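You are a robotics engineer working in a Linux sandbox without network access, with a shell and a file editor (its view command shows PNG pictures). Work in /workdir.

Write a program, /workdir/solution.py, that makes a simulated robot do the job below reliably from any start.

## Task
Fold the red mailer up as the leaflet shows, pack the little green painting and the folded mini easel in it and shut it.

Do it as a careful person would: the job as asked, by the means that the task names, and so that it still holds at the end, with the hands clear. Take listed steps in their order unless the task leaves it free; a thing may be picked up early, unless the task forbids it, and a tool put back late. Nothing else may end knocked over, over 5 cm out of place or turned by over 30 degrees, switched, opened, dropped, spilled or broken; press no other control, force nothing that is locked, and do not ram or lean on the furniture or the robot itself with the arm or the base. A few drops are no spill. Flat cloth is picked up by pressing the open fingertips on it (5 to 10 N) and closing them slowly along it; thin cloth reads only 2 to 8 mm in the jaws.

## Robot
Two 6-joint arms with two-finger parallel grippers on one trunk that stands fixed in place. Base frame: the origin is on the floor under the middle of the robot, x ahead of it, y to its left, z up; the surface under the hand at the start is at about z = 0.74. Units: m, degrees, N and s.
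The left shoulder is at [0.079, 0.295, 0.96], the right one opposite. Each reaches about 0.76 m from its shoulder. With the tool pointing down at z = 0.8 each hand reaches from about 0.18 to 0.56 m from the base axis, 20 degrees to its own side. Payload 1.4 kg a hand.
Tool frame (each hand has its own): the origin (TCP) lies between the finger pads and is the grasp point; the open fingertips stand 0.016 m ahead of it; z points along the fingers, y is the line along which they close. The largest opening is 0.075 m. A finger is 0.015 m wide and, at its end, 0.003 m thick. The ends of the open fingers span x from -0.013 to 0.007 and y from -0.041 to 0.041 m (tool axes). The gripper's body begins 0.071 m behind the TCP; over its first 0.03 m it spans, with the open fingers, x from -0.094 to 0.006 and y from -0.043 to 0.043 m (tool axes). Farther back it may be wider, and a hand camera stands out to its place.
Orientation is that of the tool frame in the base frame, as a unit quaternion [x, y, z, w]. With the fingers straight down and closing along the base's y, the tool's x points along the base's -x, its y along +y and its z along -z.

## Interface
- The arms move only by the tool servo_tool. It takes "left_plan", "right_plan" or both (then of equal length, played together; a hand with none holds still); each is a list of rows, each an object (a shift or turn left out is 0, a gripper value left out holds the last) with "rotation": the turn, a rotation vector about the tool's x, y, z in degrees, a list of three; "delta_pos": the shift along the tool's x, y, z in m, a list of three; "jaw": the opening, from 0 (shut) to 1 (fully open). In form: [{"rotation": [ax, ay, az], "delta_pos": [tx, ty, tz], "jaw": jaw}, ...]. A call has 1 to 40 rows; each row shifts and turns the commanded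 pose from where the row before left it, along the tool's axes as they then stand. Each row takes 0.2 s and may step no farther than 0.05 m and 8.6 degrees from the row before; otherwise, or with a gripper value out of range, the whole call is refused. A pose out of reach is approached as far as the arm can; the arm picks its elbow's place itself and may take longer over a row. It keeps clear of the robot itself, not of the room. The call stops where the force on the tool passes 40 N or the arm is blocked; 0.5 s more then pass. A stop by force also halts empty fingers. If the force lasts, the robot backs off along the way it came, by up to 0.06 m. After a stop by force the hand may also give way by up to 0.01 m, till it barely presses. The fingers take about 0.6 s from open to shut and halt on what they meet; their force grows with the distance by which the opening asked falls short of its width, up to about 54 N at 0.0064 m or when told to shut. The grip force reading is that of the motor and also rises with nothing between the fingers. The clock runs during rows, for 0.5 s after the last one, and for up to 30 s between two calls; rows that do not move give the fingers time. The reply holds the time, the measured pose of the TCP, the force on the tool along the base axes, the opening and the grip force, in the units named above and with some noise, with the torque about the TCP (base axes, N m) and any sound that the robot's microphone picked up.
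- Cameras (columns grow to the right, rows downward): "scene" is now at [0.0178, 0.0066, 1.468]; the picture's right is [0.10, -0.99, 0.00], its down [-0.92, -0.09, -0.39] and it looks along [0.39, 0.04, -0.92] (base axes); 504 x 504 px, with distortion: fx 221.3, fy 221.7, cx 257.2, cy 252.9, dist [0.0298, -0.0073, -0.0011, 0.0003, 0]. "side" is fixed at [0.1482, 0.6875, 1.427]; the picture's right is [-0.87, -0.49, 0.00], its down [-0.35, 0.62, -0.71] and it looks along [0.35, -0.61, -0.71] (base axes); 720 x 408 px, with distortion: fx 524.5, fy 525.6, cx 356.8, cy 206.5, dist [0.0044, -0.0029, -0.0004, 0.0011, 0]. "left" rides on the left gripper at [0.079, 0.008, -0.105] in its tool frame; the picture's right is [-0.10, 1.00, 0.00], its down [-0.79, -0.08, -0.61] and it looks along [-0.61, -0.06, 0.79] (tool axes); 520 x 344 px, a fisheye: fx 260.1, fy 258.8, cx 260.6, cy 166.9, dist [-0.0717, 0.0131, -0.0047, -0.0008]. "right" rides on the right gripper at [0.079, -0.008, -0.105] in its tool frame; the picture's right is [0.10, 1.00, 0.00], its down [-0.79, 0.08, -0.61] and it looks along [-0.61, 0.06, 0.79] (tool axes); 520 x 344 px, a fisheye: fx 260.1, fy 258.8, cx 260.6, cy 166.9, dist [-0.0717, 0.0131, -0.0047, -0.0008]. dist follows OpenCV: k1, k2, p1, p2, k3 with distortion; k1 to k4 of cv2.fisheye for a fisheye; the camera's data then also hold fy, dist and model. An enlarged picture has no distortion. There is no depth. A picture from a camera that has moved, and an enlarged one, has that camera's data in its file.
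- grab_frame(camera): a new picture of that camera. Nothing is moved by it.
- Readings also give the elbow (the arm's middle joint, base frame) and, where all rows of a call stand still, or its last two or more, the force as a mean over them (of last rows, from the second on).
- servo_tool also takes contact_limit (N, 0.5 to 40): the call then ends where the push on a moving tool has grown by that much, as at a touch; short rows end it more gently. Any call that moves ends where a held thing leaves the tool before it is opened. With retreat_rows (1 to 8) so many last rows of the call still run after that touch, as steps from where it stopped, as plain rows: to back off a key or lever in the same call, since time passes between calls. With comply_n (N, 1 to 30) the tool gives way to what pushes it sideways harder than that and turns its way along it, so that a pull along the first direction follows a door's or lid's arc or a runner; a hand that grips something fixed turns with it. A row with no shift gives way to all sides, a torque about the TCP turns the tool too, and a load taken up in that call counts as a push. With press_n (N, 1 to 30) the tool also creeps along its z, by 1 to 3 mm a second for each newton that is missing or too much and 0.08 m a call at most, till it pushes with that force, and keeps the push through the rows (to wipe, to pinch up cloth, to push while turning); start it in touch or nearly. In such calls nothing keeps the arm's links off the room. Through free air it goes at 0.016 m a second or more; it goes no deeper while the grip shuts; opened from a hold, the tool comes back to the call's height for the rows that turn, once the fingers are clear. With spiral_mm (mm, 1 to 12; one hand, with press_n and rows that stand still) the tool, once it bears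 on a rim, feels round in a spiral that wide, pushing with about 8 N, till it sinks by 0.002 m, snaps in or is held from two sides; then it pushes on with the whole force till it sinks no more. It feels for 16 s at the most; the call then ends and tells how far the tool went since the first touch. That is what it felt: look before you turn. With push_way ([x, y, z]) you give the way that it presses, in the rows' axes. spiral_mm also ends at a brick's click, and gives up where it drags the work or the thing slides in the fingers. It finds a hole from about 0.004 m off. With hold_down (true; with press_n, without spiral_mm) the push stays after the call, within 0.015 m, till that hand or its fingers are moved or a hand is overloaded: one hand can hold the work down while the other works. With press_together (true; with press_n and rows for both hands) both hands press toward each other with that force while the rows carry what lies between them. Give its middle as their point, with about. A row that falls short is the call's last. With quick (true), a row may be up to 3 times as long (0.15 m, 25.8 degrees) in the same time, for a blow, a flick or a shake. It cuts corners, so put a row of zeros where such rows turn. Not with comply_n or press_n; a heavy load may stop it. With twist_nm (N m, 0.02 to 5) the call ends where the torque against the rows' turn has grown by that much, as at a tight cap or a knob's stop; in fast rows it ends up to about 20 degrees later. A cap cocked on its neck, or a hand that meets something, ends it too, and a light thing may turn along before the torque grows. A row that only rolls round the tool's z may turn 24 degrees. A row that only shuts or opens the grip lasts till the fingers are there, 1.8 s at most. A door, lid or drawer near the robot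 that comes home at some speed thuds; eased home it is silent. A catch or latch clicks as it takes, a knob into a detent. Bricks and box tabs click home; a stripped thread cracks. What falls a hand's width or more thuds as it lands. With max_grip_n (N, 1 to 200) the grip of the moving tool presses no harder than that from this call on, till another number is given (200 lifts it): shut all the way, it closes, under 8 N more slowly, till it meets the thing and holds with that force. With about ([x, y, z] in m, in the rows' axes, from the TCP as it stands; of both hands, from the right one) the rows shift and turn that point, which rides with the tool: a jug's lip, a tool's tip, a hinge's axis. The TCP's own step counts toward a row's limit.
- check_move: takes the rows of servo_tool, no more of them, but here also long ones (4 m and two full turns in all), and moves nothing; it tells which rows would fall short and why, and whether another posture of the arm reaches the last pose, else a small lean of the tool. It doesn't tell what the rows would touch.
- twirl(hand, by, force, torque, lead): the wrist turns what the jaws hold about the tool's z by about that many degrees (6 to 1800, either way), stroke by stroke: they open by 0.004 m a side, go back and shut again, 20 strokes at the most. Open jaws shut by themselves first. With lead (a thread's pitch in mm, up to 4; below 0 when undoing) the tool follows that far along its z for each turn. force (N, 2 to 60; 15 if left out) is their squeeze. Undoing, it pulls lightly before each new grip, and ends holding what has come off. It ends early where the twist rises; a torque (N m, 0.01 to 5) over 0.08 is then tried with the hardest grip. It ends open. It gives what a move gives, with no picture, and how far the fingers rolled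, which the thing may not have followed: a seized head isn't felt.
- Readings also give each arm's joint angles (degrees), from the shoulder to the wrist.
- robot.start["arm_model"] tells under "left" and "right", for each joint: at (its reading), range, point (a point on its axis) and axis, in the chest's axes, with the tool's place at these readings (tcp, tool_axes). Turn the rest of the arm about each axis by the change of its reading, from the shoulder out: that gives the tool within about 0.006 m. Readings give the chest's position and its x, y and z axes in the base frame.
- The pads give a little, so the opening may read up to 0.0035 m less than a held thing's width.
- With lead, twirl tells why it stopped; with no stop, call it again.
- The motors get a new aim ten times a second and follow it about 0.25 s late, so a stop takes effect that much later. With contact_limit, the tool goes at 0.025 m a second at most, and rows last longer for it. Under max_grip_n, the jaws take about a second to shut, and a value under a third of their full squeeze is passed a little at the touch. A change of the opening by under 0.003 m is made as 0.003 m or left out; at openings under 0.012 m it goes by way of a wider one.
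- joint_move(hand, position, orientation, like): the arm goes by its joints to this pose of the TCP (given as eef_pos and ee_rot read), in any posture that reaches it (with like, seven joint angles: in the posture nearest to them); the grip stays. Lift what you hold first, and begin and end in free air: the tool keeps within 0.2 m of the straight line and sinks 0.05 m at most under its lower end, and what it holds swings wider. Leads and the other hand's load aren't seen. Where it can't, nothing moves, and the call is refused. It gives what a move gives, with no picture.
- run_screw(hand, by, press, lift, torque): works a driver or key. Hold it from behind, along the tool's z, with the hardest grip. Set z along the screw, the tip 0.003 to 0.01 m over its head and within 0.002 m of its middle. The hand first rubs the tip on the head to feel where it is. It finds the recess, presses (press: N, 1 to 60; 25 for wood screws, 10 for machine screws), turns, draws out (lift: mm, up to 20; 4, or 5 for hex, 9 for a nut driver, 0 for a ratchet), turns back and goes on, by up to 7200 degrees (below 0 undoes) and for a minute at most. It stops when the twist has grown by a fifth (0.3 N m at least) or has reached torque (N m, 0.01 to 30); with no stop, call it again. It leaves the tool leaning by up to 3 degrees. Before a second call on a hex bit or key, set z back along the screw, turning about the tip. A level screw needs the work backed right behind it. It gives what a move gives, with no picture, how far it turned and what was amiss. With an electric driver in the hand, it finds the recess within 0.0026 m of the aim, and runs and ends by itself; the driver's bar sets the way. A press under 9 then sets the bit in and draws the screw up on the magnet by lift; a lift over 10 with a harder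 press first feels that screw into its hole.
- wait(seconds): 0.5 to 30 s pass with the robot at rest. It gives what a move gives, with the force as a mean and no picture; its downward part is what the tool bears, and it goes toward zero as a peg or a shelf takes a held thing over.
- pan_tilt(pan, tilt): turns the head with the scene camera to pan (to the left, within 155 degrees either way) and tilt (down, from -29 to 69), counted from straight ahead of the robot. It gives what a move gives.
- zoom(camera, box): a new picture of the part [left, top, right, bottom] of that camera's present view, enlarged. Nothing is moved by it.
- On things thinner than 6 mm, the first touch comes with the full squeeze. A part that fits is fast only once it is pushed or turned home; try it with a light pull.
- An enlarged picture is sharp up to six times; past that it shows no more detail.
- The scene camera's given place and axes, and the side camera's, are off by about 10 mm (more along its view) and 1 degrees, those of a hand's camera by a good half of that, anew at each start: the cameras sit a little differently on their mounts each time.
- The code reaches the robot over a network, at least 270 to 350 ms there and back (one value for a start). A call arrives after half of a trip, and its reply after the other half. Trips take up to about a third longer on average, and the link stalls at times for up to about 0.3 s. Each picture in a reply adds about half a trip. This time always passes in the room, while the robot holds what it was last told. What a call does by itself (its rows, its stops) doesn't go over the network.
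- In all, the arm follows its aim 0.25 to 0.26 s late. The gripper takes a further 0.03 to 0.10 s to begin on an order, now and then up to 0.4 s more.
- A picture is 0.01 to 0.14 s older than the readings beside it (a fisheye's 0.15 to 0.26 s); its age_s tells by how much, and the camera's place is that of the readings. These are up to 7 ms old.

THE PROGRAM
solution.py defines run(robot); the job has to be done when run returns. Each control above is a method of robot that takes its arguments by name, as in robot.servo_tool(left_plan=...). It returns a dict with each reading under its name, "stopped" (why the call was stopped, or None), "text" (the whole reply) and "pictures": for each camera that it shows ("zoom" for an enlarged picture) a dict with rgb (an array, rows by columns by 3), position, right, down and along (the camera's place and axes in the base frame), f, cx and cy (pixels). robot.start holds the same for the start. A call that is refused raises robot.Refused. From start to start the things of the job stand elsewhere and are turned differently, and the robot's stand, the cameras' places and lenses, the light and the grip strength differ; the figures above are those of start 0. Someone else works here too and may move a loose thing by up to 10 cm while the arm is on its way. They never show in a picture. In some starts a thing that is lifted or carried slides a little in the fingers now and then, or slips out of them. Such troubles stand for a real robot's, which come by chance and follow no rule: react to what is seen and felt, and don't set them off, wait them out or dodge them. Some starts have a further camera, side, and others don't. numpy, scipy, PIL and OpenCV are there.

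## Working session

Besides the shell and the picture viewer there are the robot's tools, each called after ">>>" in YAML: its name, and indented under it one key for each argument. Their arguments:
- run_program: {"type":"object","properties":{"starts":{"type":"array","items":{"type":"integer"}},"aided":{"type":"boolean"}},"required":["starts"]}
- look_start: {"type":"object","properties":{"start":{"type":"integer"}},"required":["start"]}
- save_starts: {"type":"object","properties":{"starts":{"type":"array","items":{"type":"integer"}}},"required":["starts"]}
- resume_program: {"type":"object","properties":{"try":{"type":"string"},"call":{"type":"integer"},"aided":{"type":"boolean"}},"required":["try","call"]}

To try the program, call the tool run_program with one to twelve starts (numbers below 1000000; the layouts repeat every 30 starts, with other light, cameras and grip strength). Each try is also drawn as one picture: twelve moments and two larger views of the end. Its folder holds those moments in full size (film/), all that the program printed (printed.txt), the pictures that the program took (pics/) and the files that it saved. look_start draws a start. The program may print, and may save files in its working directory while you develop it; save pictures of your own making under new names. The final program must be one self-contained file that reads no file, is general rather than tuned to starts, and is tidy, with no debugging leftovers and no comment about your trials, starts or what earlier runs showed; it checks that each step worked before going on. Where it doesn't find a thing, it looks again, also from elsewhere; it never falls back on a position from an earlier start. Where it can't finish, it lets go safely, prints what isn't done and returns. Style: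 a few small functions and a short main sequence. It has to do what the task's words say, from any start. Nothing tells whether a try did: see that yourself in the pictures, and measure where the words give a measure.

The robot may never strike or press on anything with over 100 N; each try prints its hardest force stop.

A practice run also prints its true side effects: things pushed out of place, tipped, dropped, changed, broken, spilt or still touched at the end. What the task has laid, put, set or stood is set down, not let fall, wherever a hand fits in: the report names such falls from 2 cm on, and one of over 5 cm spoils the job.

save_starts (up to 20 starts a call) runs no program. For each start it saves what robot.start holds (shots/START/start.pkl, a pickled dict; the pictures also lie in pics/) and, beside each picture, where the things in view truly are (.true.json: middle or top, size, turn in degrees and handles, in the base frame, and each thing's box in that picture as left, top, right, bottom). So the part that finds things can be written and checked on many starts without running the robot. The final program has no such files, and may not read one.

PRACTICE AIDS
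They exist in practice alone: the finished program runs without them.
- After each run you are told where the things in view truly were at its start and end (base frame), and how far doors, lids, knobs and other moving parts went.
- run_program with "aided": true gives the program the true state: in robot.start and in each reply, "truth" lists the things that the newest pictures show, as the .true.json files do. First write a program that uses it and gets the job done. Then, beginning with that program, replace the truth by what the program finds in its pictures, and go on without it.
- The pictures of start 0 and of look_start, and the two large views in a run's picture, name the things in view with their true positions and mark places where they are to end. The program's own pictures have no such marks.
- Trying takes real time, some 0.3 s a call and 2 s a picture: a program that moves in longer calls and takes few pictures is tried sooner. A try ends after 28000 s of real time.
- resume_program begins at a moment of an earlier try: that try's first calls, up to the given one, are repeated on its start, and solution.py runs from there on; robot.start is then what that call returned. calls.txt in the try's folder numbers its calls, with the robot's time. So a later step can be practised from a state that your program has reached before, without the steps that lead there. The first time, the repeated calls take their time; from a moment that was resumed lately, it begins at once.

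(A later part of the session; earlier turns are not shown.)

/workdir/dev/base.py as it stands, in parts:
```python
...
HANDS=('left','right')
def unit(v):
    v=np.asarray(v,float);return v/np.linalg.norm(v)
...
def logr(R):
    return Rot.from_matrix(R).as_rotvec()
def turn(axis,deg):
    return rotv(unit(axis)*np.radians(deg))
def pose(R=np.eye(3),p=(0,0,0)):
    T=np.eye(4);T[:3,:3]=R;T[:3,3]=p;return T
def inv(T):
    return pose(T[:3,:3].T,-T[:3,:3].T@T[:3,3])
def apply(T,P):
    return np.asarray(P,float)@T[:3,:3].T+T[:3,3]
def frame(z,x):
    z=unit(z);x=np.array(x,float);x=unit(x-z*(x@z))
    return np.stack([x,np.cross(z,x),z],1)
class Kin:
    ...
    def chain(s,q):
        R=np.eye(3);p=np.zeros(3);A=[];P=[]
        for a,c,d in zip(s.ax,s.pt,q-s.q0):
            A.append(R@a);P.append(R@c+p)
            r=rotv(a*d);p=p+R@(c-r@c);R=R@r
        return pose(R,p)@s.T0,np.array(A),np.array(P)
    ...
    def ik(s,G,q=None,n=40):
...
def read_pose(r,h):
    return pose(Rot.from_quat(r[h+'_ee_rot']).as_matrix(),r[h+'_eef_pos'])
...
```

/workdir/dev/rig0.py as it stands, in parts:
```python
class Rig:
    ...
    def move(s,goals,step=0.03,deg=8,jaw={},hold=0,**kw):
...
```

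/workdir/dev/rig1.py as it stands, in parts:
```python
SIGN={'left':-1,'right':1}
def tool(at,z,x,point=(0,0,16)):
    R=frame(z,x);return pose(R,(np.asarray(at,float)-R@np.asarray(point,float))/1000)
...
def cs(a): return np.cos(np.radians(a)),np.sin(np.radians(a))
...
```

>>> resume_program:
  try: "009_start14"
  call: 28
  aided: true

```text
start 14: the program crashed; ended at 62 s after 1 calls; force stops 0; side effects: none; picture: runs/020_start14/film.png
truly, at the start (base frame, m): red mailer middle [0.397, 0.016, 0.741], turned -98.0 degrees; little green painting middle [0.405, -0.271, 0.748], turned 179.0 degrees; red mailer inside top [0.401, 0.016, 0.743], turned -98.0 degrees; folded mini easel middle [0.51, -0.235, 0.749], turned -61.0 degrees; drain hopper middle [0.335, 0.54, 0.765], turned -90.0 degrees; red mailer right inner wall middle [0.37, -0.165, 0.741], turned to 0.0 degrees (shut 90.0, open 0.0); catch beaker middle [0.335, 0.315, 0.775], turned -90.0 degrees; red mailer right wall top middle [0.375, -0.133, 0.741], turned to 0.0 degrees (shut 90.0, open 0.0); thumb nut middle [0.431, 0.315, 0.757], turned -90.0 degrees; red mailer right outer wall middle [0.38, -0.1, 0.741], turned to -0.0 degrees (shut 90.0, open 0.0); thumb nut middle [0.483, 0.315, 0.757], turned -90.0 degrees; spacer tube middle [0.529, 0.315, 0.787], turned -90.0 degrees; red mailer right back ear middle [0.465, -0.104, 0.741], turned to 0.0 degrees (shut 90.0, open 0.0); red mailer right front ear middle [0.297, -0.08, 0.741], turned to -0.0 degrees (shut 90.0, open 0.0); peg board middle [0.505, 0.315, 0.753], turned -90.0 degrees; spacer tube middle [0.579, 0.315, 0.787], turned -90.0 degrees
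truly, at the end (base frame, m): red mailer middle [0.397, 0.016, 0.741], turned -98.0 degrees; little green painting middle [0.405, -0.271, 0.748], turned 179.0 degrees; red mailer inside top [0.401, 0.016, 0.743], turned -98.0 degrees; folded mini easel middle [0.51, -0.235, 0.749], turned -61.0 degrees; red mailer left outer wall middle [0.414, 0.133, 0.741], turned to -0.0 degrees (shut 90.0, open 0.0); red mailer left back ear middle [0.496, 0.113, 0.741], turned to 0.0 degrees (shut 90.0, open 0.0); red mailer front wall middle [0.312, 0.029, 0.741], turned to 0.0 degrees (shut 90.0, open 0.0); red mailer left wall top middle [0.419, 0.166, 0.741], turned to 0.0 degrees (shut 90.0, open 0.0); red mailer right front ear middle [0.297, -0.08, 0.741], turned to -0.0 degrees (shut 90.0, open 0.0); red mailer back wall middle [0.482, 0.004, 0.741], turned to -0.0 degrees (shut 90.0, open 0.0); red mailer left inner wall middle [0.423, 0.198, 0.741], turned to 0.0 degrees (shut 90.0, open 0.0); red mailer left front ear middle [0.329, 0.137, 0.741], turned to -0.0 degrees (shut 90.0, open 0.0); red mailer right outer wall middle [0.38, -0.1, 0.741], turned to -0.0 degrees (shut 90.0, open 0.0); red mailer left lid wing middle [0.58, 0.089, 0.741], turned to 0.0 degrees (shut 90.0, open 0.0); red mailer right wall top middle [0.375, -0.133, 0.741], turned to 0.0 degrees (shut 90.0, open 0.0); red mailer lid middle [0.565, -0.008, 0.741], turned to -0.0 degrees (shut 90.0, open 0.0)
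truly, parts that move: red mailer right inner wall turns from 90 (shut) to 0 (open) degrees: 0 at the start, 0 to 0 on the way, 0 at the end; red mailer right wall top turns from 90 (shut) to 0 (open) degrees: 0 at the start, 0 to 0 on the way, 0 at the end; red mailer right outer wall turns from 90 (shut) to 0 (open) degrees: -0 at the start, -0 to -0 on the way, -0 at the end; red mailer right back ear turns from 90 (shut) to 0 (open) degrees: 0 at the start, 0 to 0 on the way, 0 at the end; red mailer right front ear turns from 90 (shut) to 0 (open) degrees: -0 at the start, -0 to -0 on the way, -0 at the end; red mailer left inner wall turns from 90 (shut) to 0 (open) degrees: 0 at the start, 0 to 0 on the way, 0 at the end; red mailer left front ear turns from 90 (shut) to 0 (open) degrees: -0 at the start, -0 to -0 on the way, -0 at the end; red mailer left wall top turns from 90 (shut) to 0 (open) degrees: 0 at the start, 0 to 0 on the way, 0 at the end
Traceback (most recent call last):
  File "solution.py", line 252, in run
    g.go2({'left':L(30),'right':R(e+6,40,-8)},jaw={'left':0,'right':0});g.go('left',[L(5),(L(2),[0,0,-18])],step=.006)
    ~~~~~^^^^^^^^^^^^^^^^^^^^^^^^^^^^^^^^^^^^^^^^^^^^^^^^^^^^^^^^^^^^^^
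  File "solution.py", line 216, in go2
    return s.move({h:[s.to_cmd(h,x) for x in (G if isinstance(G,list) else [G])] for h,G in goals.items()},**kw)
           ~~~~~~^^^^^^^^^^^^^^^^^^^^^^^^^^^^^^^^^^^^^^^^^^^^^^^^^^^^^^^^^^^^^^^^^^^^^^^^^^^^^^^^^^^^^^^^^^^^^^^
  File "solution.py", line 169, in move
    if 'out of reach' in s.last['text']: raise RuntimeError([l for l in s.last['text'].split('\n') if 'reach' in l])
                                         ^^^^^^^^^^^^^^^^^^^^^^^^^^^^^^^^^^^^^^^^^^^^^^^^^^^^^^^^^^^^^^^^^^^^^^^^^^^
RuntimeError: ['right hand out of reach, approached as far as the arm can: row 13 (row 13: the arm would meet the other arm; short by 0.021 m and 4.0 degrees)']
```

```bash
cd /workdir; cat > dev/e5.py <<'E'
def run(robot):
    g=Rig(robot);rng=np.random.default_rng(1);out=[]
    g.move({h:pose(frame([0,0,-1],[-1,0,0]),[0.36,-0.3*SIGN[h],0.97]) for h in HANDS},jaw={'left':0,'right':0},step=.045)
    def sample(h,p):
        k=SIGN[h]
        while True:
            t=rng.uniform(0,55);a=rng.uniform(-30,130)*k;b=rng.uniform(0,360)
            R=frame([cs(t)[1]*cs(a)[0],cs(t)[1]*cs(a)[1],-cs(t)[0]],[*cs(b),0])
            A,B=pose(R,p-[0,k*.16,0]),pose(R,p+[0,k*.035,0])
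            qs=[g.kin[h].ik(T) for T in (A,B)]
            if max(e for q,e in qs)<1e-4 and max(abs(q[5]) for q,e in qs)<1.9 and max(abs(q[3]) for q,e in qs)<1.45: return A
    for i in range(260):
        if i==200: g.last=robot.servo_tool(left_plan=[{'jaw':1}],right_plan=[{'jaw':1}])
        P={h:sample(h,np.array([.42,0,.86])+rng.normal(size=3)*[.035,0,.02]) for h in HANDS};rows={}
        for h in HANDS:
            D=inv(g.cmd[h])@P[h]
            rows[h+'_plan']=[{'delta_pos':D[:3,3].tolist(),'rotation':np.degrees(logr(D[:3,:3])).tolist()}]+[{'delta_pos':(P[h][1,:3]*SIGN[h]*.005).tolist()}]*39
        try: r=robot.check_move(**rows)
        except robot.Refused as e: r={'text':'REF '+str(e)}
        out.append((P,r['text']))
    pickle.dump(out,open('/workdir/tmp/probe.pkl','wb'));print(r.keys())
E
./mk dev/e5.py; python3 -c "
import pickle,numpy as np
s=pickle.load(open('shots/14/start.pkl','rb'));m=s['arm_model']['right'];print(m)
R=np.array(m['tool_axes']);print(((np.array(m['point'])-m['tcp'])@R.T*1000).round(1));print((np.array(m['axis'])@R.T).round(2))"
```

```text
{'at': [9.98, 16.44, 0.0, 92.05, 71.02, 89.62, 9.42], 'range': [[-148.0, 173.0], [-88.0, 118.0], [0.0, 0.0], [2.0, 175.0], [-88.0, 88.0], [2.0, 178.0], [-118.0, 118.0]], 'point': [[0.06, -0.3, -0.0409], [0.0797, -0.2965, 0.0], [0.0797, -0.2965, 0.0], [0.1533, -0.2836, 0.2532], [0.4009, -0.24, 0.2324], [0.4404, -0.2331, 0.1588], [0.4017, -0.2396, 0.1231]], 'axis': [[0.0, 0.0, 1.0], [-0.1733, 0.9849, 0.0], [0.0, 0.0, 0.0], [-0.1733, 0.9849, 0.0], [-0.1733, 0.9849, 0.0], [-0.9848, -0.1733, -0.0086], [0.0073, 0.008, -0.9999]], 'slides': [False, False, False, False, False, False, False], 'tcp': [0.3587, -0.239, -0.0082], 'tool_axes': [[-0.9999, -0.0098, -0.0074], [-0.0099, 0.9999, 0.0079], [0.0073, 0.008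, -0.9999]]}
[[ 299.5  -58.3   30. ]
 [ 279.5  -54.7  -10.7]
 [ 279.5  -54.7  -10.7]
 [ 203.9  -40.5 -263.2]
 [ -44.     0.5 -240.3]
 [ -83.     6.4 -166.3]
 [ -44.     0.  -131. ]]
[[-0.01  0.01 -1.  ]
 [ 0.16  0.99  0.01]
 [ 0.    0.    0.  ]
 [ 0.16  0.99  0.01]
 [ 0.16  0.99  0.01]
 [ 0.99 -0.16  0.  ]
 [ 0.    0.    1.  ]]
```

>>> run_program:
  starts: [14]
  aided: true

```text
start 14: the program ran to its end; ended at 108 s after 262 calls; force stops 0; side effects: none; picture: runs/021_start14/film.png
truly, at the start (base frame, m): red mailer middle [0.397, 0.016, 0.741], turned -98.0 degrees; little green painting middle [0.405, -0.271, 0.748], turned 179.0 degrees; red mailer inside top [0.401, 0.016, 0.743], turned -98.0 degrees; folded mini easel middle [0.51, -0.235, 0.749], turned -61.0 degrees; drain hopper middle [0.335, 0.54, 0.765], turned -90.0 degrees; red mailer right inner wall middle [0.37, -0.165, 0.741], turned to 0.0 degrees (shut 90.0, open 0.0); catch beaker middle [0.335, 0.315, 0.775], turned -90.0 degrees; red mailer right wall top middle [0.375, -0.133, 0.741], turned to 0.0 degrees (shut 90.0, open 0.0); thumb nut middle [0.431, 0.315, 0.757], turned -90.0 degrees; red mailer right outer wall middle [0.38, -0.1, 0.741], turned to -0.0 degrees (shut 90.0, open 0.0); thumb nut middle [0.483, 0.315, 0.757], turned -90.0 degrees; spacer tube middle [0.529, 0.315, 0.787], turned -90.0 degrees; red mailer right back ear middle [0.465, -0.104, 0.741], turned to 0.0 degrees (shut 90.0, open 0.0); red mailer right front ear middle [0.297, -0.08, 0.741], turned to -0.0 degrees (shut 90.0, open 0.0); peg board middle [0.505, 0.315, 0.753], turned -90.0 degrees; spacer tube middle [0.579, 0.315, 0.787], turned -90.0 degrees
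truly, at the end (base frame, m): red mailer middle [0.397, 0.016, 0.741], turned -98.0 degrees; little green painting middle [0.405, -0.271, 0.748], turned 179.0 degrees; red mailer inside top [0.401, 0.016, 0.743], turned -98.0 degrees; folded mini easel middle [0.51, -0.235, 0.749], turned -61.0 degrees; catch beaker middle [0.335, 0.315, 0.775], turned -90.0 degrees; thumb nut middle [0.431, 0.315, 0.757], turned -90.0 degrees; thumb nut middle [0.483, 0.315, 0.757], turned -90.0 degrees; spacer tube middle [0.529, 0.315, 0.787], turned -90.0 degrees; red mailer left inner wall middle [0.423, 0.198, 0.741], turned to 0.0 degrees (shut 90.0, open 0.0); red mailer right inner wall middle [0.37, -0.165, 0.741], turned to 0.0 degrees (shut 90.0, open 0.0); peg board middle [0.505, 0.315, 0.753], turned -90.0 degrees; red mailer left wall top middle [0.419, 0.166, 0.741], turned to 0.0 degrees (shut 90.0, open 0.0); red mailer left front ear middle [0.329, 0.137, 0.741], turned to -0.0 degrees (shut 90.0, open 0.0); red mailer right wall top middle [0.375, -0.133, 0.741], turned to 0.0 degrees (shut 90.0, open 0.0); spacer tube middle [0.579, 0.315, 0.787], turned -90.0 degrees; red mailer left outer wall middle [0.414, 0.133, 0.741], turned to -0.0 degrees (shut 90.0, open 0.0)
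truly, parts that move: red mailer right inner wall turns from 90 (shut) to 0 (open) degrees: 0 at the start, 0 to 0 on the way, 0 at the end; red mailer right wall top turns from 90 (shut) to 0 (open) degrees: 0 at the start, 0 to 0 on the way, 0 at the end; red mailer right outer wall turns from 90 (shut) to 0 (open) degrees: -0 at the start, -0 to -0 on the way, -0 at the end; red mailer right back ear turns from 90 (shut) to 0 (open) degrees: 0 at the start, 0 to 0 on the way, 0 at the end; red mailer right front ear turns from 90 (shut) to 0 (open) degrees: -0 at the start, -0 to -0 on the way, -0 at the end; red mailer left inner wall turns from 90 (shut) to 0 (open) degrees: 0 at the start, 0 to 0 on the way, 0 at the end; red mailer left wall top turns from 90 (shut) to 0 (open) degrees: 0 at the start, 0 to 0 on the way, 0 at the end; red mailer left front ear turns from 90 (shut) to 0 (open) degrees: -0 at the start, -0 to -0 on the way, -0 at the end
dict_keys(['stopped', 'text', 'every row is in reach', 'truth', 'pictures'])
```

```bash
cd /workdir; python3 -c "
import pickle
o=pickle.load(open('tmp/probe.pkl','rb'))
for P,t in o[:5]: print(t[:700]);print()"
```

```text
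every row is in reach

right hand would fall short: row 33 (row 33: the arm would meet the other arm; short by 0.005 m and 0.0 degrees; another posture of the arm reaches the last pose)

every row is in reach

left hand would fall short: row 25 (row 25: the arm would meet the other arm; short by 0.005 m and 0.0 degrees; another posture of the arm reaches the last pose)

every row is in reach
```

```bash
cd /workdir; cat > dev/an_probe.py <<'E'
import re,sys;exec(open('/workdir/dev/base.py').read())
from scipy.spatial import cKDTree
o=pickle.load(open('tmp/probe.pkl','rb'))
def boxp(lo,hi,s=4):
    g=np.stack(np.meshgrid(*[np.linspace(a,b,max(2,int((b-a)/s)+1)) for a,b in zip(lo,hi)]),-1).reshape(-1,3)
    return g[((g==lo)|(g==hi)).any(1)]
def cyl(c,r,z0,z1):
    g=np.stack(np.meshgrid(np.linspace(0,6.28,40),np.linspace(z0,z1,15)),-1).reshape(-1,2);return np.c_[c[0]+r*np.cos(g[:,0]),c[1]+r*np.sin(g[:,0]),g[:,1]]
def hand(gap,h):
    F=[]
    for z in np.arange(-68,16.1,3):
        th=np.interp(z,[-68,-46,-33,-14,16],[22,21,14,6.5,2.5]);x0=np.interp(z,[-52,-37,16],[-94,-58,-5])
        for x in np.linspace(x0,6,12):
            for y in (0,th): F+=[[x,gap/2+y,z],[x,-gap/2-y,z]]
    return {'fin':np.array(F),'plate':boxp([-94,-38,-90],[6,38,-68]),'motor':cyl([-44,0],28,-145,-90),'j6':cyl([-44,0],28,-195,-145),'stalk':boxp([-20,-8,-130],[80,8,-115]),'cam':boxp([72,-13,-128],[100,13,-102])+[0,8 if h=='left' else -8,0]}
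D=[]
for i,(P,t) in enumerate(o):
    m=re.search(r'row (\d+): ([^;]*);',t)
    row=int(m[1]) if m else 40;why=m[2] if m else 'ok'
    if row==1 or why not in('ok','the arm would meet the other arm'): continue
    n=row-1
    W={h:{k:apply(P[h],v/1000)*1000+[0,(1 if h=='right' else -1)*5*n,0] for k,v in hand(75 if i>=200 else 0,h).items()} for h in HANDS}
    d=sorted((cKDTree(a).query(b)[0].min().round(),ka,kb) for ka,a in W['left'].items() for kb,b in W['right'].items())
    D.append((why=='ok',d[0][0],sorted(d[0][1:]),i>=200))
import collections
for ok in (False,True):
    c=collections.defaultdict(list)
    for d in D:
        if d[0]==ok: c[tuple(d[2])].append(int(d[1]))
    print('free' if ok else 'hit')
    for k,v in c.items(): print(k,sorted(v))
E
python3 dev/an_probe.py
```

```text
hit
('cam', 'fin') [1]
('cam', 'motor') [0, 0, 1, 1, 37, 42, 52]
('plate', 'plate') [0, 0, 0, 0, 0, 0, 1, 1, 10, 11, 11, 16, 16, 20, 30, 37]
('fin', 'fin') [0, 0, 0, 0, 0, 0, 0, 1, 1, 1, 1, 1, 1, 13, 14]
('fin', 'plate') [0, 0, 1, 1, 1, 1, 1, 1, 1, 2, 3, 5, 11, 12, 26, 42]
('j6', 'plate') [40, 48]
('motor', 'plate') [0, 0, 0, 18]
('fin', 'motor') [1, 12, 36]
('stalk', 'stalk') [1]
('cam', 'plate') [1, 1, 21]
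('plate', 'stalk') [0]
('fin', 'j6') [3]
free
('fin', 'plate') [0, 0, 0, 0, 0, 0, 0, 0, 0, 0, 0, 0, 0, 0, 0, 0, 0, 0, 0, 0, 0, 1, 1, 1, 1, 2, 8, 11, 12, 13, 54]
('cam', 'plate') [0, 0, 0, 0, 0, 0, 0, 1, 1, 2, 2, 9, 39]
('motor', 'stalk') [0, 0]
('fin', 'motor') [0, 0, 0, 0, 0, 1, 1]
('j6', 'plate') [0, 0, 0, 1, 1, 33]
('motor', 'motor') [0, 0]
('cam', 'stalk') [0, 0, 0, 1, 1, 1, 1, 2, 2, 3, 7, 21, 35, 43]
('stalk', 'stalk') [0, 0, 1, 8]
('cam', 'motor') [0, 0, 0, 1, 1, 1, 1, 1, 1]
('motor', 'plate') [0, 0, 0, 0, 0, 0, 0, 0, 0, 0, 1, 1, 3]
('fin', 'fin') [0, 0, 0, 0, 0, 0, 0, 0, 0, 0, 1, 1, 1, 1, 1, 1, 1, 1, 1, 1, 1, 1, 1, 1, 1, 1, 1, 1, 22]
('cam', 'j6') [1, 5, 29]
('cam', 'cam') [1, 1, 3, 3]
('j6', 'j6') [0, 0, 0, 0, 0, 1, 1, 1]
('plate', 'plate') [0, 0, 0, 0, 0, 0, 0, 0, 1, 2, 2, 3, 7, 17, 17]
('plate', 'stalk') [0, 0, 0, 0, 0, 0, 1]
('cam', 'fin') [0, 0, 1, 1, 1, 1, 1, 1, 2, 4, 4, 7]
('j6', 'stalk') [0, 0, 0]
('j6', 'motor') [0, 0, 0]
('fin', 'stalk') [0, 0, 0]
('fin', 'j6') [0, 1]
```

```bash
cd /workdir; cat > dev/e5.py <<'E'
def run(robot):
    g=Rig(robot);rng=np.random.default_rng(1);out=[]
    g.move({h:pose(frame([0,0,-1],[-1,0,0]),[0.36,-0.36*SIGN[h],0.97]) for h in HANDS},jaw={'left':0,'right':0},step=.045)
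    def sample(h,p,far):
        k=SIGN[h]
        while True:
            t=rng.uniform(0,55);a=rng.uniform(-10,130)*k;b=rng.uniform(0,360)
            R=frame([cs(t)[1]*cs(a)[0],cs(t)[1]*cs(a)[1],-cs(t)[0]],[*cs(b),0])
            A,B=pose(R,p-[0,k*far,0]),pose(R,p)
            qs=[g.kin[h].ik(T) for T in (A,B)]
            if max(e for q,e in qs)<1e-4 and max(abs(q[5]) for q,e in qs)<1.9 and max(abs(q[3]) for q,e in qs)<1.45: return A
    home=g.cmd['left'].copy()
    for j in range(10):
      if j==7: g.last=robot.servo_tool(left_plan=[{'jaw':1}],right_plan=[{'jaw':1}])
      g.move({'left':[home,sample('left',np.array([.42,0,.88]),0)]},step=.045)
      for i in range(30):
        h='right'
        P={'left':read_pose(g.last,'left'),h:sample(h,np.array([.42,0,.88])+rng.normal(size=3)*[.045,0,.025],.2)};rows={}
        D=inv(g.cmd[h])@P[h]
        rows[h+'_plan']=[{'delta_pos':D[:3,3].tolist(),'rotation':np.degrees(logr(D[:3,:3])).tolist()}]+[{'delta_pos':(P[h][1,:3]*SIGN[h]*.005).tolist()}]*39
        try: r=robot.check_move(**rows)
        except robot.Refused as e: r={'text':'REF '+str(e)}
        out.append((P,r['text']))
    pickle.dump(out,open('/workdir/tmp/probe.pkl','wb'))
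E
./mk dev/e5.py; sed -i 's/i>=200/i>=210/g' dev/an_probe.py
```

```text
(no output)
```

>>> run_program:
  starts: [14]
  aided: true

```text
start 14: the program ran to its end; ended at 170 s after 312 calls; force stops 0; side effects: none; picture: runs/022_start14/film.png
truly, at the start (base frame, m): red mailer middle [0.397, 0.016, 0.741], turned -98.0 degrees; little green painting middle [0.405, -0.271, 0.748], turned 179.0 degrees; red mailer inside top [0.401, 0.016, 0.743], turned -98.0 degrees; folded mini easel middle [0.51, -0.235, 0.749], turned -61.0 degrees; drain hopper middle [0.335, 0.54, 0.765], turned -90.0 degrees; red mailer right inner wall middle [0.37, -0.165, 0.741], turned to 0.0 degrees (shut 90.0, open 0.0); catch beaker middle [0.335, 0.315, 0.775], turned -90.0 degrees; red mailer right wall top middle [0.375, -0.133, 0.741], turned to 0.0 degrees (shut 90.0, open 0.0); thumb nut middle [0.431, 0.315, 0.757], turned -90.0 degrees; red mailer right outer wall middle [0.38, -0.1, 0.741], turned to -0.0 degrees (shut 90.0, open 0.0); thumb nut middle [0.483, 0.315, 0.757], turned -90.0 degrees; spacer tube middle [0.529, 0.315, 0.787], turned -90.0 degrees; red mailer right back ear middle [0.465, -0.104, 0.741], turned to 0.0 degrees (shut 90.0, open 0.0); red mailer right front ear middle [0.297, -0.08, 0.741], turned to -0.0 degrees (shut 90.0, open 0.0); peg board middle [0.505, 0.315, 0.753], turned -90.0 degrees; spacer tube middle [0.579, 0.315, 0.787], turned -90.0 degrees
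truly, at the end (base frame, m): red mailer middle [0.397, 0.016, 0.741], turned -98.0 degrees; little green painting middle [0.405, -0.271, 0.748], turned 179.0 degrees; red mailer inside top [0.401, 0.016, 0.743], turned -98.0 degrees; folded mini easel middle [0.51, -0.235, 0.749], turned -61.0 degrees; red mailer back wall middle [0.482, 0.004, 0.741], turned to -0.0 degrees (shut 90.0, open 0.0); red mailer front wall middle [0.312, 0.029, 0.741], turned to 0.0 degrees (shut 90.0, open 0.0); red mailer right outer wall middle [0.38, -0.1, 0.741], turned to -0.0 degrees (shut 90.0, open 0.0); red mailer right back ear middle [0.465, -0.104, 0.741], turned to 0.0 degrees (shut 90.0, open 0.0); red mailer left outer wall middle [0.414, 0.133, 0.741], turned to -0.0 degrees (shut 90.0, open 0.0); red mailer left back ear middle [0.496, 0.113, 0.741], turned to 0.0 degrees (shut 90.0, open 0.0); red mailer lid middle [0.565, -0.008, 0.741], turned to -0.0 degrees (shut 90.0, open 0.0); red mailer right wall top middle [0.375, -0.133, 0.741], turned to 0.0 degrees (shut 90.0, open 0.0); red mailer right front ear middle [0.297, -0.08, 0.741], turned to -0.0 degrees (shut 90.0, open 0.0); red mailer left wall top middle [0.419, 0.166, 0.741], turned to 0.0 degrees (shut 90.0, open 0.0); red mailer left front ear middle [0.329, 0.137, 0.741], turned to -0.0 degrees (shut 90.0, open 0.0); red mailer right lid wing middle [0.552, -0.106, 0.741], turned to 0.0 degrees (shut 90.0, open 0.0)
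truly, parts that move: red mailer right inner wall turns from 90 (shut) to 0 (open) degrees: 0 at the start, 0 to 0 on the way, 0 at the end; red mailer right wall top turns from 90 (shut) to 0 (open) degrees: 0 at the start, 0 to 0 on the way, 0 at the end; red mailer right outer wall turns from 90 (shut) to 0 (open) degrees: -0 at the start, -0 to -0 on the way, -0 at the end; red mailer right back ear turns from 90 (shut) to 0 (open) degrees: 0 at the start, 0 to 0 on the way, 0 at the end; red mailer right front ear turns from 90 (shut) to 0 (open) degrees: -0 at the start, -0 to -0 on the way, -0 at the end; red mailer left inner wall turns from 90 (shut) to 0 (open) degrees: 0 at the start, 0 to 0 on the way, 0 at the end; red mailer left wall top turns from 90 (shut) to 0 (open) degrees: 0 at the start, 0 to 0 on the way, 0 at the end; red mailer left front ear turns from 90 (shut) to 0 (open) degrees: -0 at the start, -0 to -0 on the way, -0 at the end
```

```bash
cd /workdir; python3 dev/an_probe.py
```

```text
hit
('plate', 'stalk') [0, 0, 0, 0, 0, 0, 0]
('fin', 'plate') [0, 0, 0, 0, 0, 0, 0, 0, 0, 0, 0, 0, 0, 0, 1, 1, 1, 1, 1, 1]
('fin', 'fin') [0, 0, 0, 0, 0, 0, 0, 0, 0, 0, 0, 0, 0, 0, 0, 0, 0, 0, 0, 0, 0, 0, 0, 0, 0, 0, 0, 0, 1, 1, 1, 1, 1, 1, 1, 1, 1, 1, 1, 1, 1, 1, 1, 1, 4]
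('cam', 'fin') [0, 0, 0, 0, 0, 1, 1, 1, 1, 1, 1, 1, 1, 1, 1, 1, 1, 7]
('plate', 'plate') [0, 0, 0, 0, 0, 0, 0, 0, 0, 0, 0, 0, 0, 0, 0, 0, 1, 1, 1, 3, 19, 21, 39]
('motor', 'plate') [0, 0, 0, 0, 0, 0, 0, 0, 0, 0, 0, 0, 0, 1, 1, 12]
('motor', 'motor') [0, 0, 0, 0, 0]
('cam', 'plate') [0, 0, 0, 1, 1, 1, 23, 28, 32, 43]
('cam', 'motor') [0, 1, 7]
('fin', 'stalk') [0, 1, 25]
('j6', 'j6') [0, 0, 0, 1, 1, 1, 1, 3]
('fin', 'motor') [0, 0, 0, 0, 1, 1, 1, 1]
('j6', 'motor') [0, 0, 0, 0, 0, 0, 0, 0, 0, 0, 0, 11]
('j6', 'stalk') [1, 1, 1, 3]
('stalk', 'stalk') [0, 0, 3]
('cam', 'j6') [1, 1, 1]
('j6', 'plate') [1, 1, 2, 16]
('cam', 'cam') [1, 22]
('motor', 'stalk') [0, 0, 0, 0, 0, 0]
('cam', 'stalk') [0, 1, 2]
('fin', 'j6') [1]
free
('plate', 'plate') [0, 28, 33, 55]
('cam', 'plate') [0, 1, 1, 1, 1, 1, 1, 1, 2, 4, 5, 6, 8, 24, 36, 55, 58, 62, 93, 125]
('cam', 'motor') [0, 1, 1, 6]
('j6', 'j6') [0, 1, 1, 1, 1, 1, 1, 1, 1, 1, 6, 14, 32]
('j6', 'stalk') [0, 0, 1]
('fin', 'j6') [0, 1, 1, 1, 2]
('j6', 'plate') [0, 0, 1, 1, 1, 25, 39, 46, 62, 84]
('cam', 'j6') [1, 1]
('j6', 'motor') [0, 0, 0, 1, 1, 1]
('fin', 'plate') [0, 2, 14]
('motor', 'plate') [0]
('cam', 'stalk') [1, 2, 38]
('motor', 'stalk') [0]
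('cam', 'fin') [0, 1, 1, 1, 41, 50, 61, 101]
('plate', 'stalk') [0, 0]
('stalk', 'stalk') [0]
('cam', 'cam') [1, 10, 19, 67]
('fin', 'fin') [55]
('fin', 'stalk') [22]
```

```bash
cd /workdir; sed -i "s/(1 if h=='right' else -1)\*5/(1 if h=='right' else 0)*5/" dev/an_probe.py; python3 dev/an_probe.py
```

```text
hit
('cam', 'j6') [1, 1, 30, 45]
('fin', 'plate') [0, 0, 0, 0, 0, 0, 0, 0, 0, 0, 0, 0, 0, 0, 0, 0, 0, 0, 0, 0, 1, 1, 1, 1, 1, 1, 1, 1, 1, 1, 1, 1, 1, 1, 1, 1, 1, 1, 1, 1, 1, 1, 1, 1, 1, 1, 1, 1, 1, 1, 1, 1, 1, 1, 1, 2, 2, 2, 2, 2, 2, 3, 4, 5, 5, 9, 14, 15, 26, 26, 39]
('plate', 'plate') [0, 0, 0, 0, 0, 0, 0, 0, 0, 0, 0, 0, 0, 1, 1, 1, 1, 1, 1, 1, 1, 1, 1, 2, 2, 2, 2, 2, 2, 2, 3, 3, 3, 6, 7, 10, 11, 14, 14, 15, 16, 19, 19, 21, 28]
('fin', 'fin') [0, 0, 0, 0, 0, 0, 0, 0, 0, 0, 0, 0, 0, 0, 0, 0, 0, 0, 0, 1, 1, 1, 1, 1, 1, 1, 1, 1, 1, 1, 1, 1, 1, 1, 1, 1, 1, 2, 8, 9, 11, 12, 19]
('cam', 'fin') [1, 1, 5]
('fin', 'motor') [0, 0, 0, 1, 1, 1, 1, 1, 1, 1, 1, 1]
('cam', 'motor') [0, 0, 0, 0, 1, 1, 1, 1, 1, 1, 18, 19, 37]
('cam', 'plate') [1, 10, 25]
('motor', 'plate') [0, 0, 0, 1, 2]
('plate', 'stalk') [1, 1]
('fin', 'stalk') [1]
('cam', 'cam') [1]
('cam', 'stalk') [0]
free
('fin', 'plate') [0, 0, 0, 0, 0, 0, 0, 1, 1, 1, 1, 1, 1, 8, 16, 25]
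('fin', 'fin') [0, 0, 0, 0, 0, 0, 0, 0, 0, 0, 0, 0, 0, 1, 1, 1, 1, 1, 1, 1, 1, 1, 1, 1, 1, 1, 1, 1, 1, 2, 5, 9, 14, 15, 19, 22, 24, 25, 27, 28, 41, 54, 54, 59, 61]
('plate', 'plate') [0, 1, 1, 6, 14, 19, 22]
('cam', 'plate') [0, 0, 0, 1, 1, 1, 1, 2, 3, 5, 24, 26, 52]
('cam', 'stalk') [1, 5, 31]
('fin', 'motor') [0, 0, 1, 1]
('cam', 'motor') [1]
('plate', 'stalk') [0]
('cam', 'fin') [1, 23]
```

```bash
cd /workdir; cat > dev/an_probe2.py <<'E'
import re,sys;exec(open('/workdir/dev/base.py').read())
from scipy.optimize import least_squares
o=pickle.load(open('tmp/probe.pkl','rb'))
st=pickle.load(open('shots/14/start.pkl','rb'));K={h:Kin(st['arm_model'][h]) for h in HANDS}
H=[];Fr=[]
for i,(P,t) in enumerate(o):
    m=re.search(r'row (\d+): ([^;]*);',t)
    row=int(m[1]) if m else 40;why=m[2] if m else 'ok'
    if row==1 or why not in('ok','the arm would meet the other arm'): continue
    n=row-1.5
    (Fr if why=='ok' else H).append((P['left'],pose(p=[0,.005*n,0])@P['right']))
print(len(H),len(Fr))
t=np.linspace(0,1,25)[:,None]
def dist(x,S):
    c=(np.array([x[0],0,x[1]])*(1-t)+np.array([x[2],0,x[3]])*t)/1000;r=(x[4]*(1-t)+x[5]*t)
    return np.array([(np.linalg.norm(apply(a,c)[:,None]-apply(b,c)[None],axis=2)*1000-r-r.T).min() for a,b in S])
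for x0 in ([-44,-166,-44,-60,45,45],[-44,-166,0,-60,45,45],[0,-166,0,-60,45,45]):
    s=least_squares(lambda x:dist(x,H),np.array(x0,float),loss='soft_l1',f_scale=2)
    print(s.x.round(1),np.percentile(s.fun,[0,5,25,50,75,95,100]).round(1),np.sort(dist(s.x,Fr))[:8].round(1))
E
python3 dev/an_probe2.py
```

```text
204 92
[ -47.1 -170.7   34.   101.2   66.   -10.2] [-29.2 -15.5  -6.1  -0.2   7.3  32.9 102.5] [-30.4 -29.6 -29.3 -27.6 -27.5 -26.6 -25.7 -25.2]
[ -47.1 -170.6   38.6  117.6   66.   -14.8] [-28.9 -15.5  -6.2  -0.3   7.4  32.9 102.5] [-30.8 -30.  -28.9 -27.6 -27.2 -26.3 -25.8 -25.3]
[  67.9  212.9  -47.  -169.7  -41.5   65.9] [-29.4 -15.5  -6.   -0.2   7.4  32.9 102.2] [-29.1 -29.1 -28.9 -28.5 -28.1 -27.3 -24.6 -23.9]
```

```bash
cd /workdir; cat >> dev/an_probe2.py <<'E'
print('spheres')
A=np.array([a for a,b in H+Fr]);B=np.array([b for a,b in H+Fr]);nh=len(H)
def arm(h,T):
    q,e=K[h].ik(T);P=K[h].chain(q)[2];return P
PA=np.array([arm('left',T) for T in A])*1000;PB=np.array([arm('right',T) for T in B])*1000
def d2(x):
    c=x[2:].reshape(-1,3);C=np.c_[c[:,0],0*c[:,0],c[:,1]];r=np.r_[c[:,2],x[0],x[1]]
    a=np.einsum('nij,kj->nki',A[:,:3,:3],C)+A[:,None,:3,3]*1000;b=np.einsum('nij,kj->nki',B[:,:3,:3],C)+B[:,None,:3,3]*1000
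    a=np.concatenate([a,PA[:,3:5]],1);b=np.concatenate([b,PB[:,3:5]],1)
    d=(np.linalg.norm(a[:,:,None]-b[:,None],axis=3)-r[:,None]-r[None]).min((1,2))
    d[nh:]=np.minimum(d[nh:],0);return d
rng=np.random.default_rng(0)
for n in (2,3,4,6):
    best=min((least_squares(d2,np.r_[30,30,(rng.uniform([-80,-180,20],[60,0,50],(n,3))).ravel()],loss='soft_l1',f_scale=2,max_nfev=60) for i in range(12)),key=lambda s:s.cost)
    print(n,best.x[:2].round(),best.x[2:].reshape(-1,3).round().tolist(),np.percentile(best.fun[:nh],[0,5,25,50,75,95,100]).round(1),best.fun[nh:].min().round())
E
python3 dev/an_probe2.py
```

```text
204 92
[ -47.1 -170.7   34.   101.2   66.   -10.2] [-29.2 -15.5  -6.1  -0.2   7.3  32.9 102.5] [-30.4 -29.6 -29.3 -27.6 -27.5 -26.6 -25.7 -25.2]
[ -47.1 -170.6   38.6  117.6   66.   -14.8] [-28.9 -15.5  -6.2  -0.3   7.4  32.9 102.5] [-30.8 -30.  -28.9 -27.6 -27.2 -26.3 -25.8 -25.3]
[  67.9  212.9  -47.  -169.7  -41.5   65.9] [-29.4 -15.5  -6.   -0.2   7.4  32.9 102.2] [-29.1 -29.1 -28.9 -28.5 -28.1 -27.3 -24.6 -23.9]
spheres
2 [62. 47.] [[83.0, -117.0, 9.0], [-81.0, -77.0, 13.0]] [-14.3 -10.   -4.7   0.    5.   14.4  29.1] -0.0
3 [61. 47.] [[-79.0, -49.0, 9.0], [-40.0, -138.0, 45.0], [106.0, -118.0, -9.0]] [-15.2  -9.8  -4.3   0.    3.8  12.8  28.7] -3.0
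4 [61. 47.] [[100.0, -118.0, -5.0], [-42.0, -157.0, 45.0], [-94.0, -67.0, 9.0], [96.0, -168.0, -39.0]] [-17.1  -9.7  -4.1  -0.1   3.8  12.   29.4] 0.0
6 [61. 47.] [[84.0, -117.0, 8.0], [3.0, -96.0, 20.0], [-38.0, -63.0, 8.0], [-109.0, -11.0, 10.0], [-2.0, -21.0, 14.0], [-19.0, -172.0, 32.0]] [-14.6  -9.3  -4.1   0.    3.8  11.6  24. ] -3.0
```

```bash
cd /workdir; ls runs/020_start14 runs/020_start14/film; cat runs/020_start14/calls.txt | tail -3
```

```text
runs/020_start14:
calls.txt
film
film.png
printed.txt
solution.py

runs/020_start14/film:
00_57s.png
01_57s.png
02_57s.png
03_57s.png
04_57s.png
05_57s.png
06_62s.png
07_62s.png
08_62s.png
09_62s.png
10_62s.png
11_62s.png
27 56.6 s servo_tool
28 58.0 s wait
29 61.4 s servo_tool
```

View /workdir/runs/020_start14/film.png

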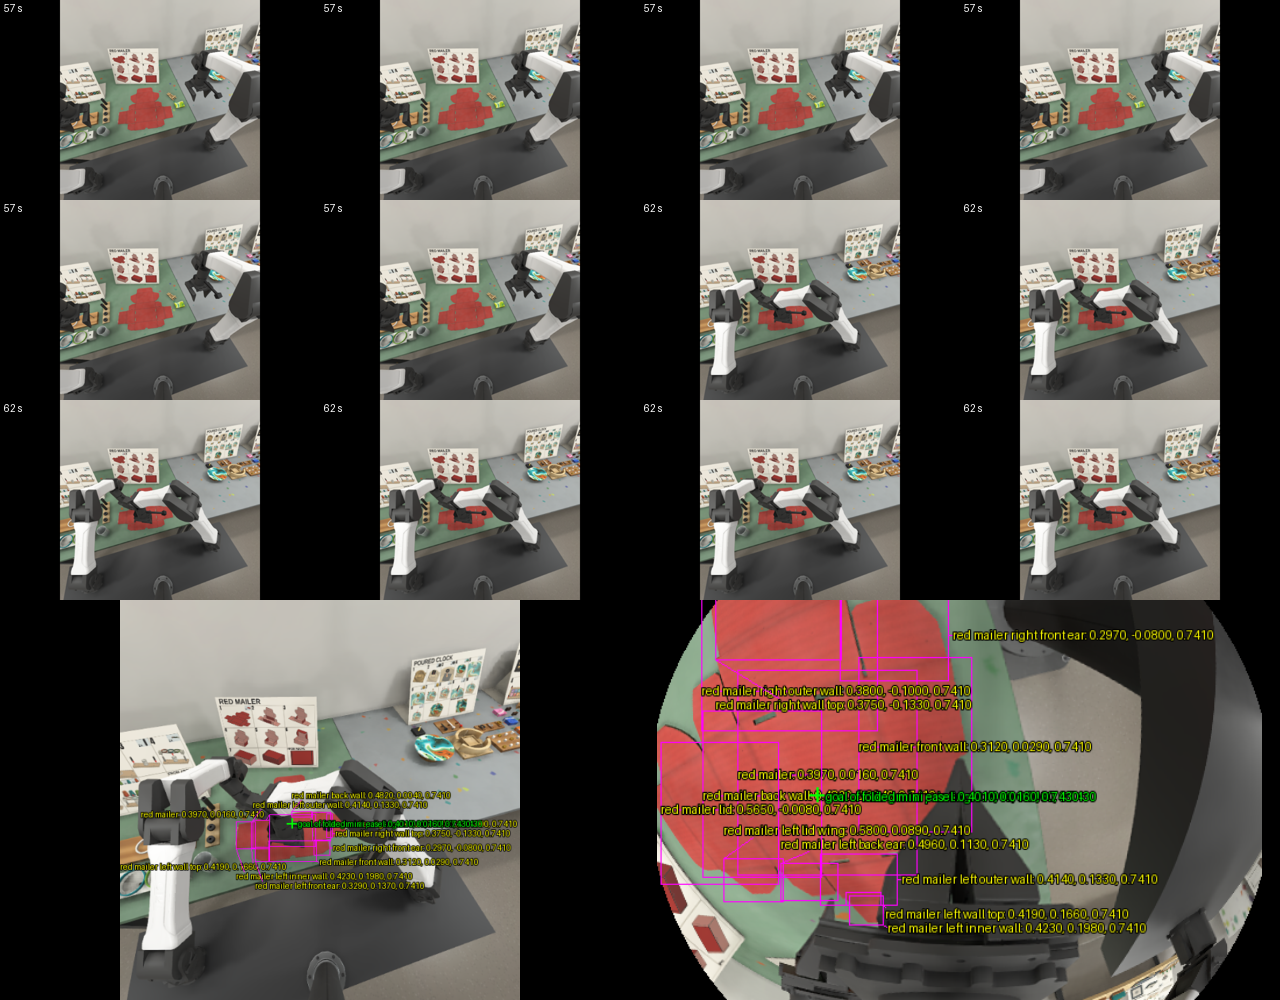

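```bash
cd /workdir; cat > dev/an_probe3.py <<'E'
src=open('/workdir/dev/an_probe2.py').read();exec(src[:src.index('t=np.linspace')])
A=np.array([a for a,b in H+Fr]);B=np.array([b for a,b in H+Fr]);nh=len(H)
def frames(h,T):
    q,e=K[h].ik(T);_,ax,P=K[h].chain(q);P=P*1000;F=[]
    for i in (1,2,3):
        d=unit(P[i+1]-P[i]);F.append(pose(np.stack([d,ax[i],np.cross(d,ax[i])],1),P[i]))
    F.append(pose(frame(ax[5],ax[4]),P[5]));F.append(pose(T[:3,:3],T[:3,3]*1000));return F
FA=np.array([frames('left',T) for T in A]);FB=np.array([frames('right',T) for T in B])
t=np.linspace(0,1,12)[:,None]
def pts(F,x,links):
    c=x.reshape(-1,5);P=[];r=[]
    for l,(a,b,cc,d,rr) in zip(links,c):
        s=np.array([a,0,b])*(1-t)+np.array([cc,0,d])*t
        P.append(np.einsum('nij,kj->nki',F[:,l,:3,:3],s)+F[:,l,None,:3,3]);r+=[rr]*len(t)
    return np.concatenate(P,1),np.array(r)
def d2(x,links,x0,w):
    (a,r),(b,_)=pts(FA,x,links),pts(FB,x,links)
    D=(np.linalg.norm(a[:,:,None]-b[:,None],axis=3)-r[:,None]-r[None]);d=D.min((1,2))
    d2.arg=[tuple(sorted(np.array(np.unravel_index(m.argmin(),m.shape))//len(t))) for m in D[:nh]]
    d[nh:]=np.minimum(d[nh:],0);return np.r_[d,(x-x0)*np.tile([w,w,w,w,.001],len(links))]
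import collections
links=[1,2,3,4];x0=np.array([0,0,252,0,55, 0,0,84,0,45, -40,-35,0,-35,45, -44,-166,-44,-90,40.])
for w in (10,.05):
    s=least_squares(d2,x0,args=(links,x0,w),loss='soft_l1',f_scale=2,max_nfev=80)
    print(s.x.reshape(-1,5).round(),np.percentile(s.fun[:nh],[0,5,25,50,75,95,100]).round(1),s.fun[nh:len(A)].min().round(),collections.Counter([(int(a),int(b)) for a,b in d2.arg]))
E
python3 dev/an_probe3.py
```

```text
204 92
[[  -0.    0.  252.    0.   60.]
 [  -0.   -0.   84.    0.   47.]
 [ -40.  -35.   -0.  -35.   47.]
 [ -44. -166.  -44.  -90.   19.]] [-21.3 -10.8  -5.3   0.3   4.9  48.5 101. ] -18.0 Counter({(1, 1): 105, (1, 2): 47, (0, 1): 40, (2, 3): 12})
[[  24.   90.  265.  -11.   47.]
 [  66.  -36.  105.   24.   31.]
 [ -71.  -42.   31.  -81.   32.]
 [-100. -107.   97. -117.    3.]] [-24.4  -6.6  -2.4  -0.1   3.2   8.2  30.9] -10.0 Counter({(1, 1): 81, (1, 2): 34, (0, 1): 29, (1, 3): 25, (2, 3): 15, (0, 2): 14, (3, 3): 6})
```

```bash
cd /workdir; python3 - <<'E'
s=open('dev/an_probe3.py').read()
s=s.replace(";d=D.min((1,2))",";m=np.repeat(np.array(links)==4,len(t));D[:,m[:,None]&m[None]]=999;d=D.min((1,2))")
s=s.replace("links=[1,2,3,4];x0=np.array([0,0,252,0,55, 0,0,84,0,45, -40,-35,0,-35,45, -44,-166,-44,-90,40.])","links=[1,2,2,3,4,4,4];x0=np.array([14,58,252,0,55, 0,0,20,0,55, 66,-36,84,0,45, -40,-35,0,-35,45, -44,-130,-44,-90,30., -44,-120,90,-120,15,-70,-70,0,-60,30])")
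s+='''
exec(open('/workdir/dev/rig1.py').read().split('class Rig1')[0])
Bx=pose(turn([0,0,1],-98),[.397,.016,.74])
for L in (tool([-30,50,30],[.5,-.29,-1],[.5,-.3,0]),tool([-30,85,30],[.45,.1,-1],[-1,.3,0])):
    R=tool([-30,-121,40],[0,-.14,-1],[1,0,0])
    fa,fb=np.array([frames('left',Bx@L)]),np.array([frames('right',Bx@R)]);print(fa[0,:,:3,3].round(),fb[0,:,:3,3].round())
    (a,r),(b,_)=pts(fa,s.x,links),pts(fb,s.x,links)
    D=(np.linalg.norm(a[:,:,None]-b[:,None],axis=3)-r[:,None]-r[None])[0];print(D.reshape(7,12,7,12).min((1,3)).round())
'''
open('dev/an_probe3.py','w').write(s)
E
python3 dev/an_probe3.py
```

```text
204 92
[[  14.   58.  252.   -0.   54.]
 [  -0.   -0.   20.   -0.   54.]
 [  66.  -36.   84.    0.   47.]
 [ -40.  -35.    0.  -35.   40.]
 [ -44. -130.  -44.  -90.   18.]
 [ -44. -120.   90. -120.   -4.]
 [ -70.  -70.   -0.  -60.   -4.]] [-18.6  -9.9  -4.4   0.3   4.4  15.7  42. ] -3.0 Counter({(2, 2): 114, (1, 2): 37, (2, 5): 19, (2, 3): 16, (3, 5): 7, (0, 2): 7, (3, 6): 3, (2, 6): 1})
[[  11.   51.  244.  -22.   30.]
 [  14.    7.   22.   -6.   45.]
 [  51.  -16.  113.   23.   29.]
 [ -75.  -40.  -13.  -39.   30.]
 [ -42. -130.  -37. -105.   30.]
 [ -45. -108.  125. -147.    3.]
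 [ -67.  -88.  -12.  -63.   18.]] [-22.6  -7.5  -2.9   0.1   2.6   9.8  28.1] -24.0 Counter({(2, 2): 74, (2, 3): 36, (1, 2): 23, (3, 6): 13, (1, 3): 12, (2, 4): 11, (3, 5): 11, (2, 6): 7, (2, 5): 7, (1, 5): 5, (0, 2): 5})
[[  79.  294.  960.]
 [ 315.  213. 1048.]
 [ 544.  136.  979.]
 [ 520.  126.  875.]
 [ 456.   45.  784.]] [[  71. -283.  960.]
 [ 187.  -98. 1108.]
 [ 315.  106. 1034.]
 [ 308.  103.  926.]
 [ 284.   62.  796.]]
[[ 71.  29.  59.  42. 117. 158. 150.]
 [174. 146. 122. 120. 167. 200. 188.]
 [198. 171. 137. 138. 180. 210. 196.]
 [152. 126.  68.  80.  87. 112.  88.]
 [196. 170. 125. 131. 150. 175. 157.]
 [119. 104. 115. 114. 123. 140. 157.]
 [205. 182. 143. 153. 143. 170. 151.]]
[[  77.  290.  960.]
 [ 247.  194. 1138.]
 [ 443.   83. 1023.]
 [ 460.   60.  919.]
 [ 485.   41.  785.]] [[  71. -283.  960.]
 [ 187.  -98. 1108.]
 [ 315.  106. 1034.]
 [ 308.  103.  926.]
 [ 284.   62.  796.]]
[[ 30.  -6.  40.  44.  86. 128. 130.]
 [ 72.  49.  63.  62.  91. 129. 133.]
 [103.  81.  86.  84. 107. 141. 143.]
 [118.  97.  66.  71.  44.  72.  53.]
 [126. 105.  93.  94.  99. 127. 124.]
 [165. 145. 125. 131. 130. 155. 149.]
 [157. 139. 132. 128. 117. 135. 131.]]
```

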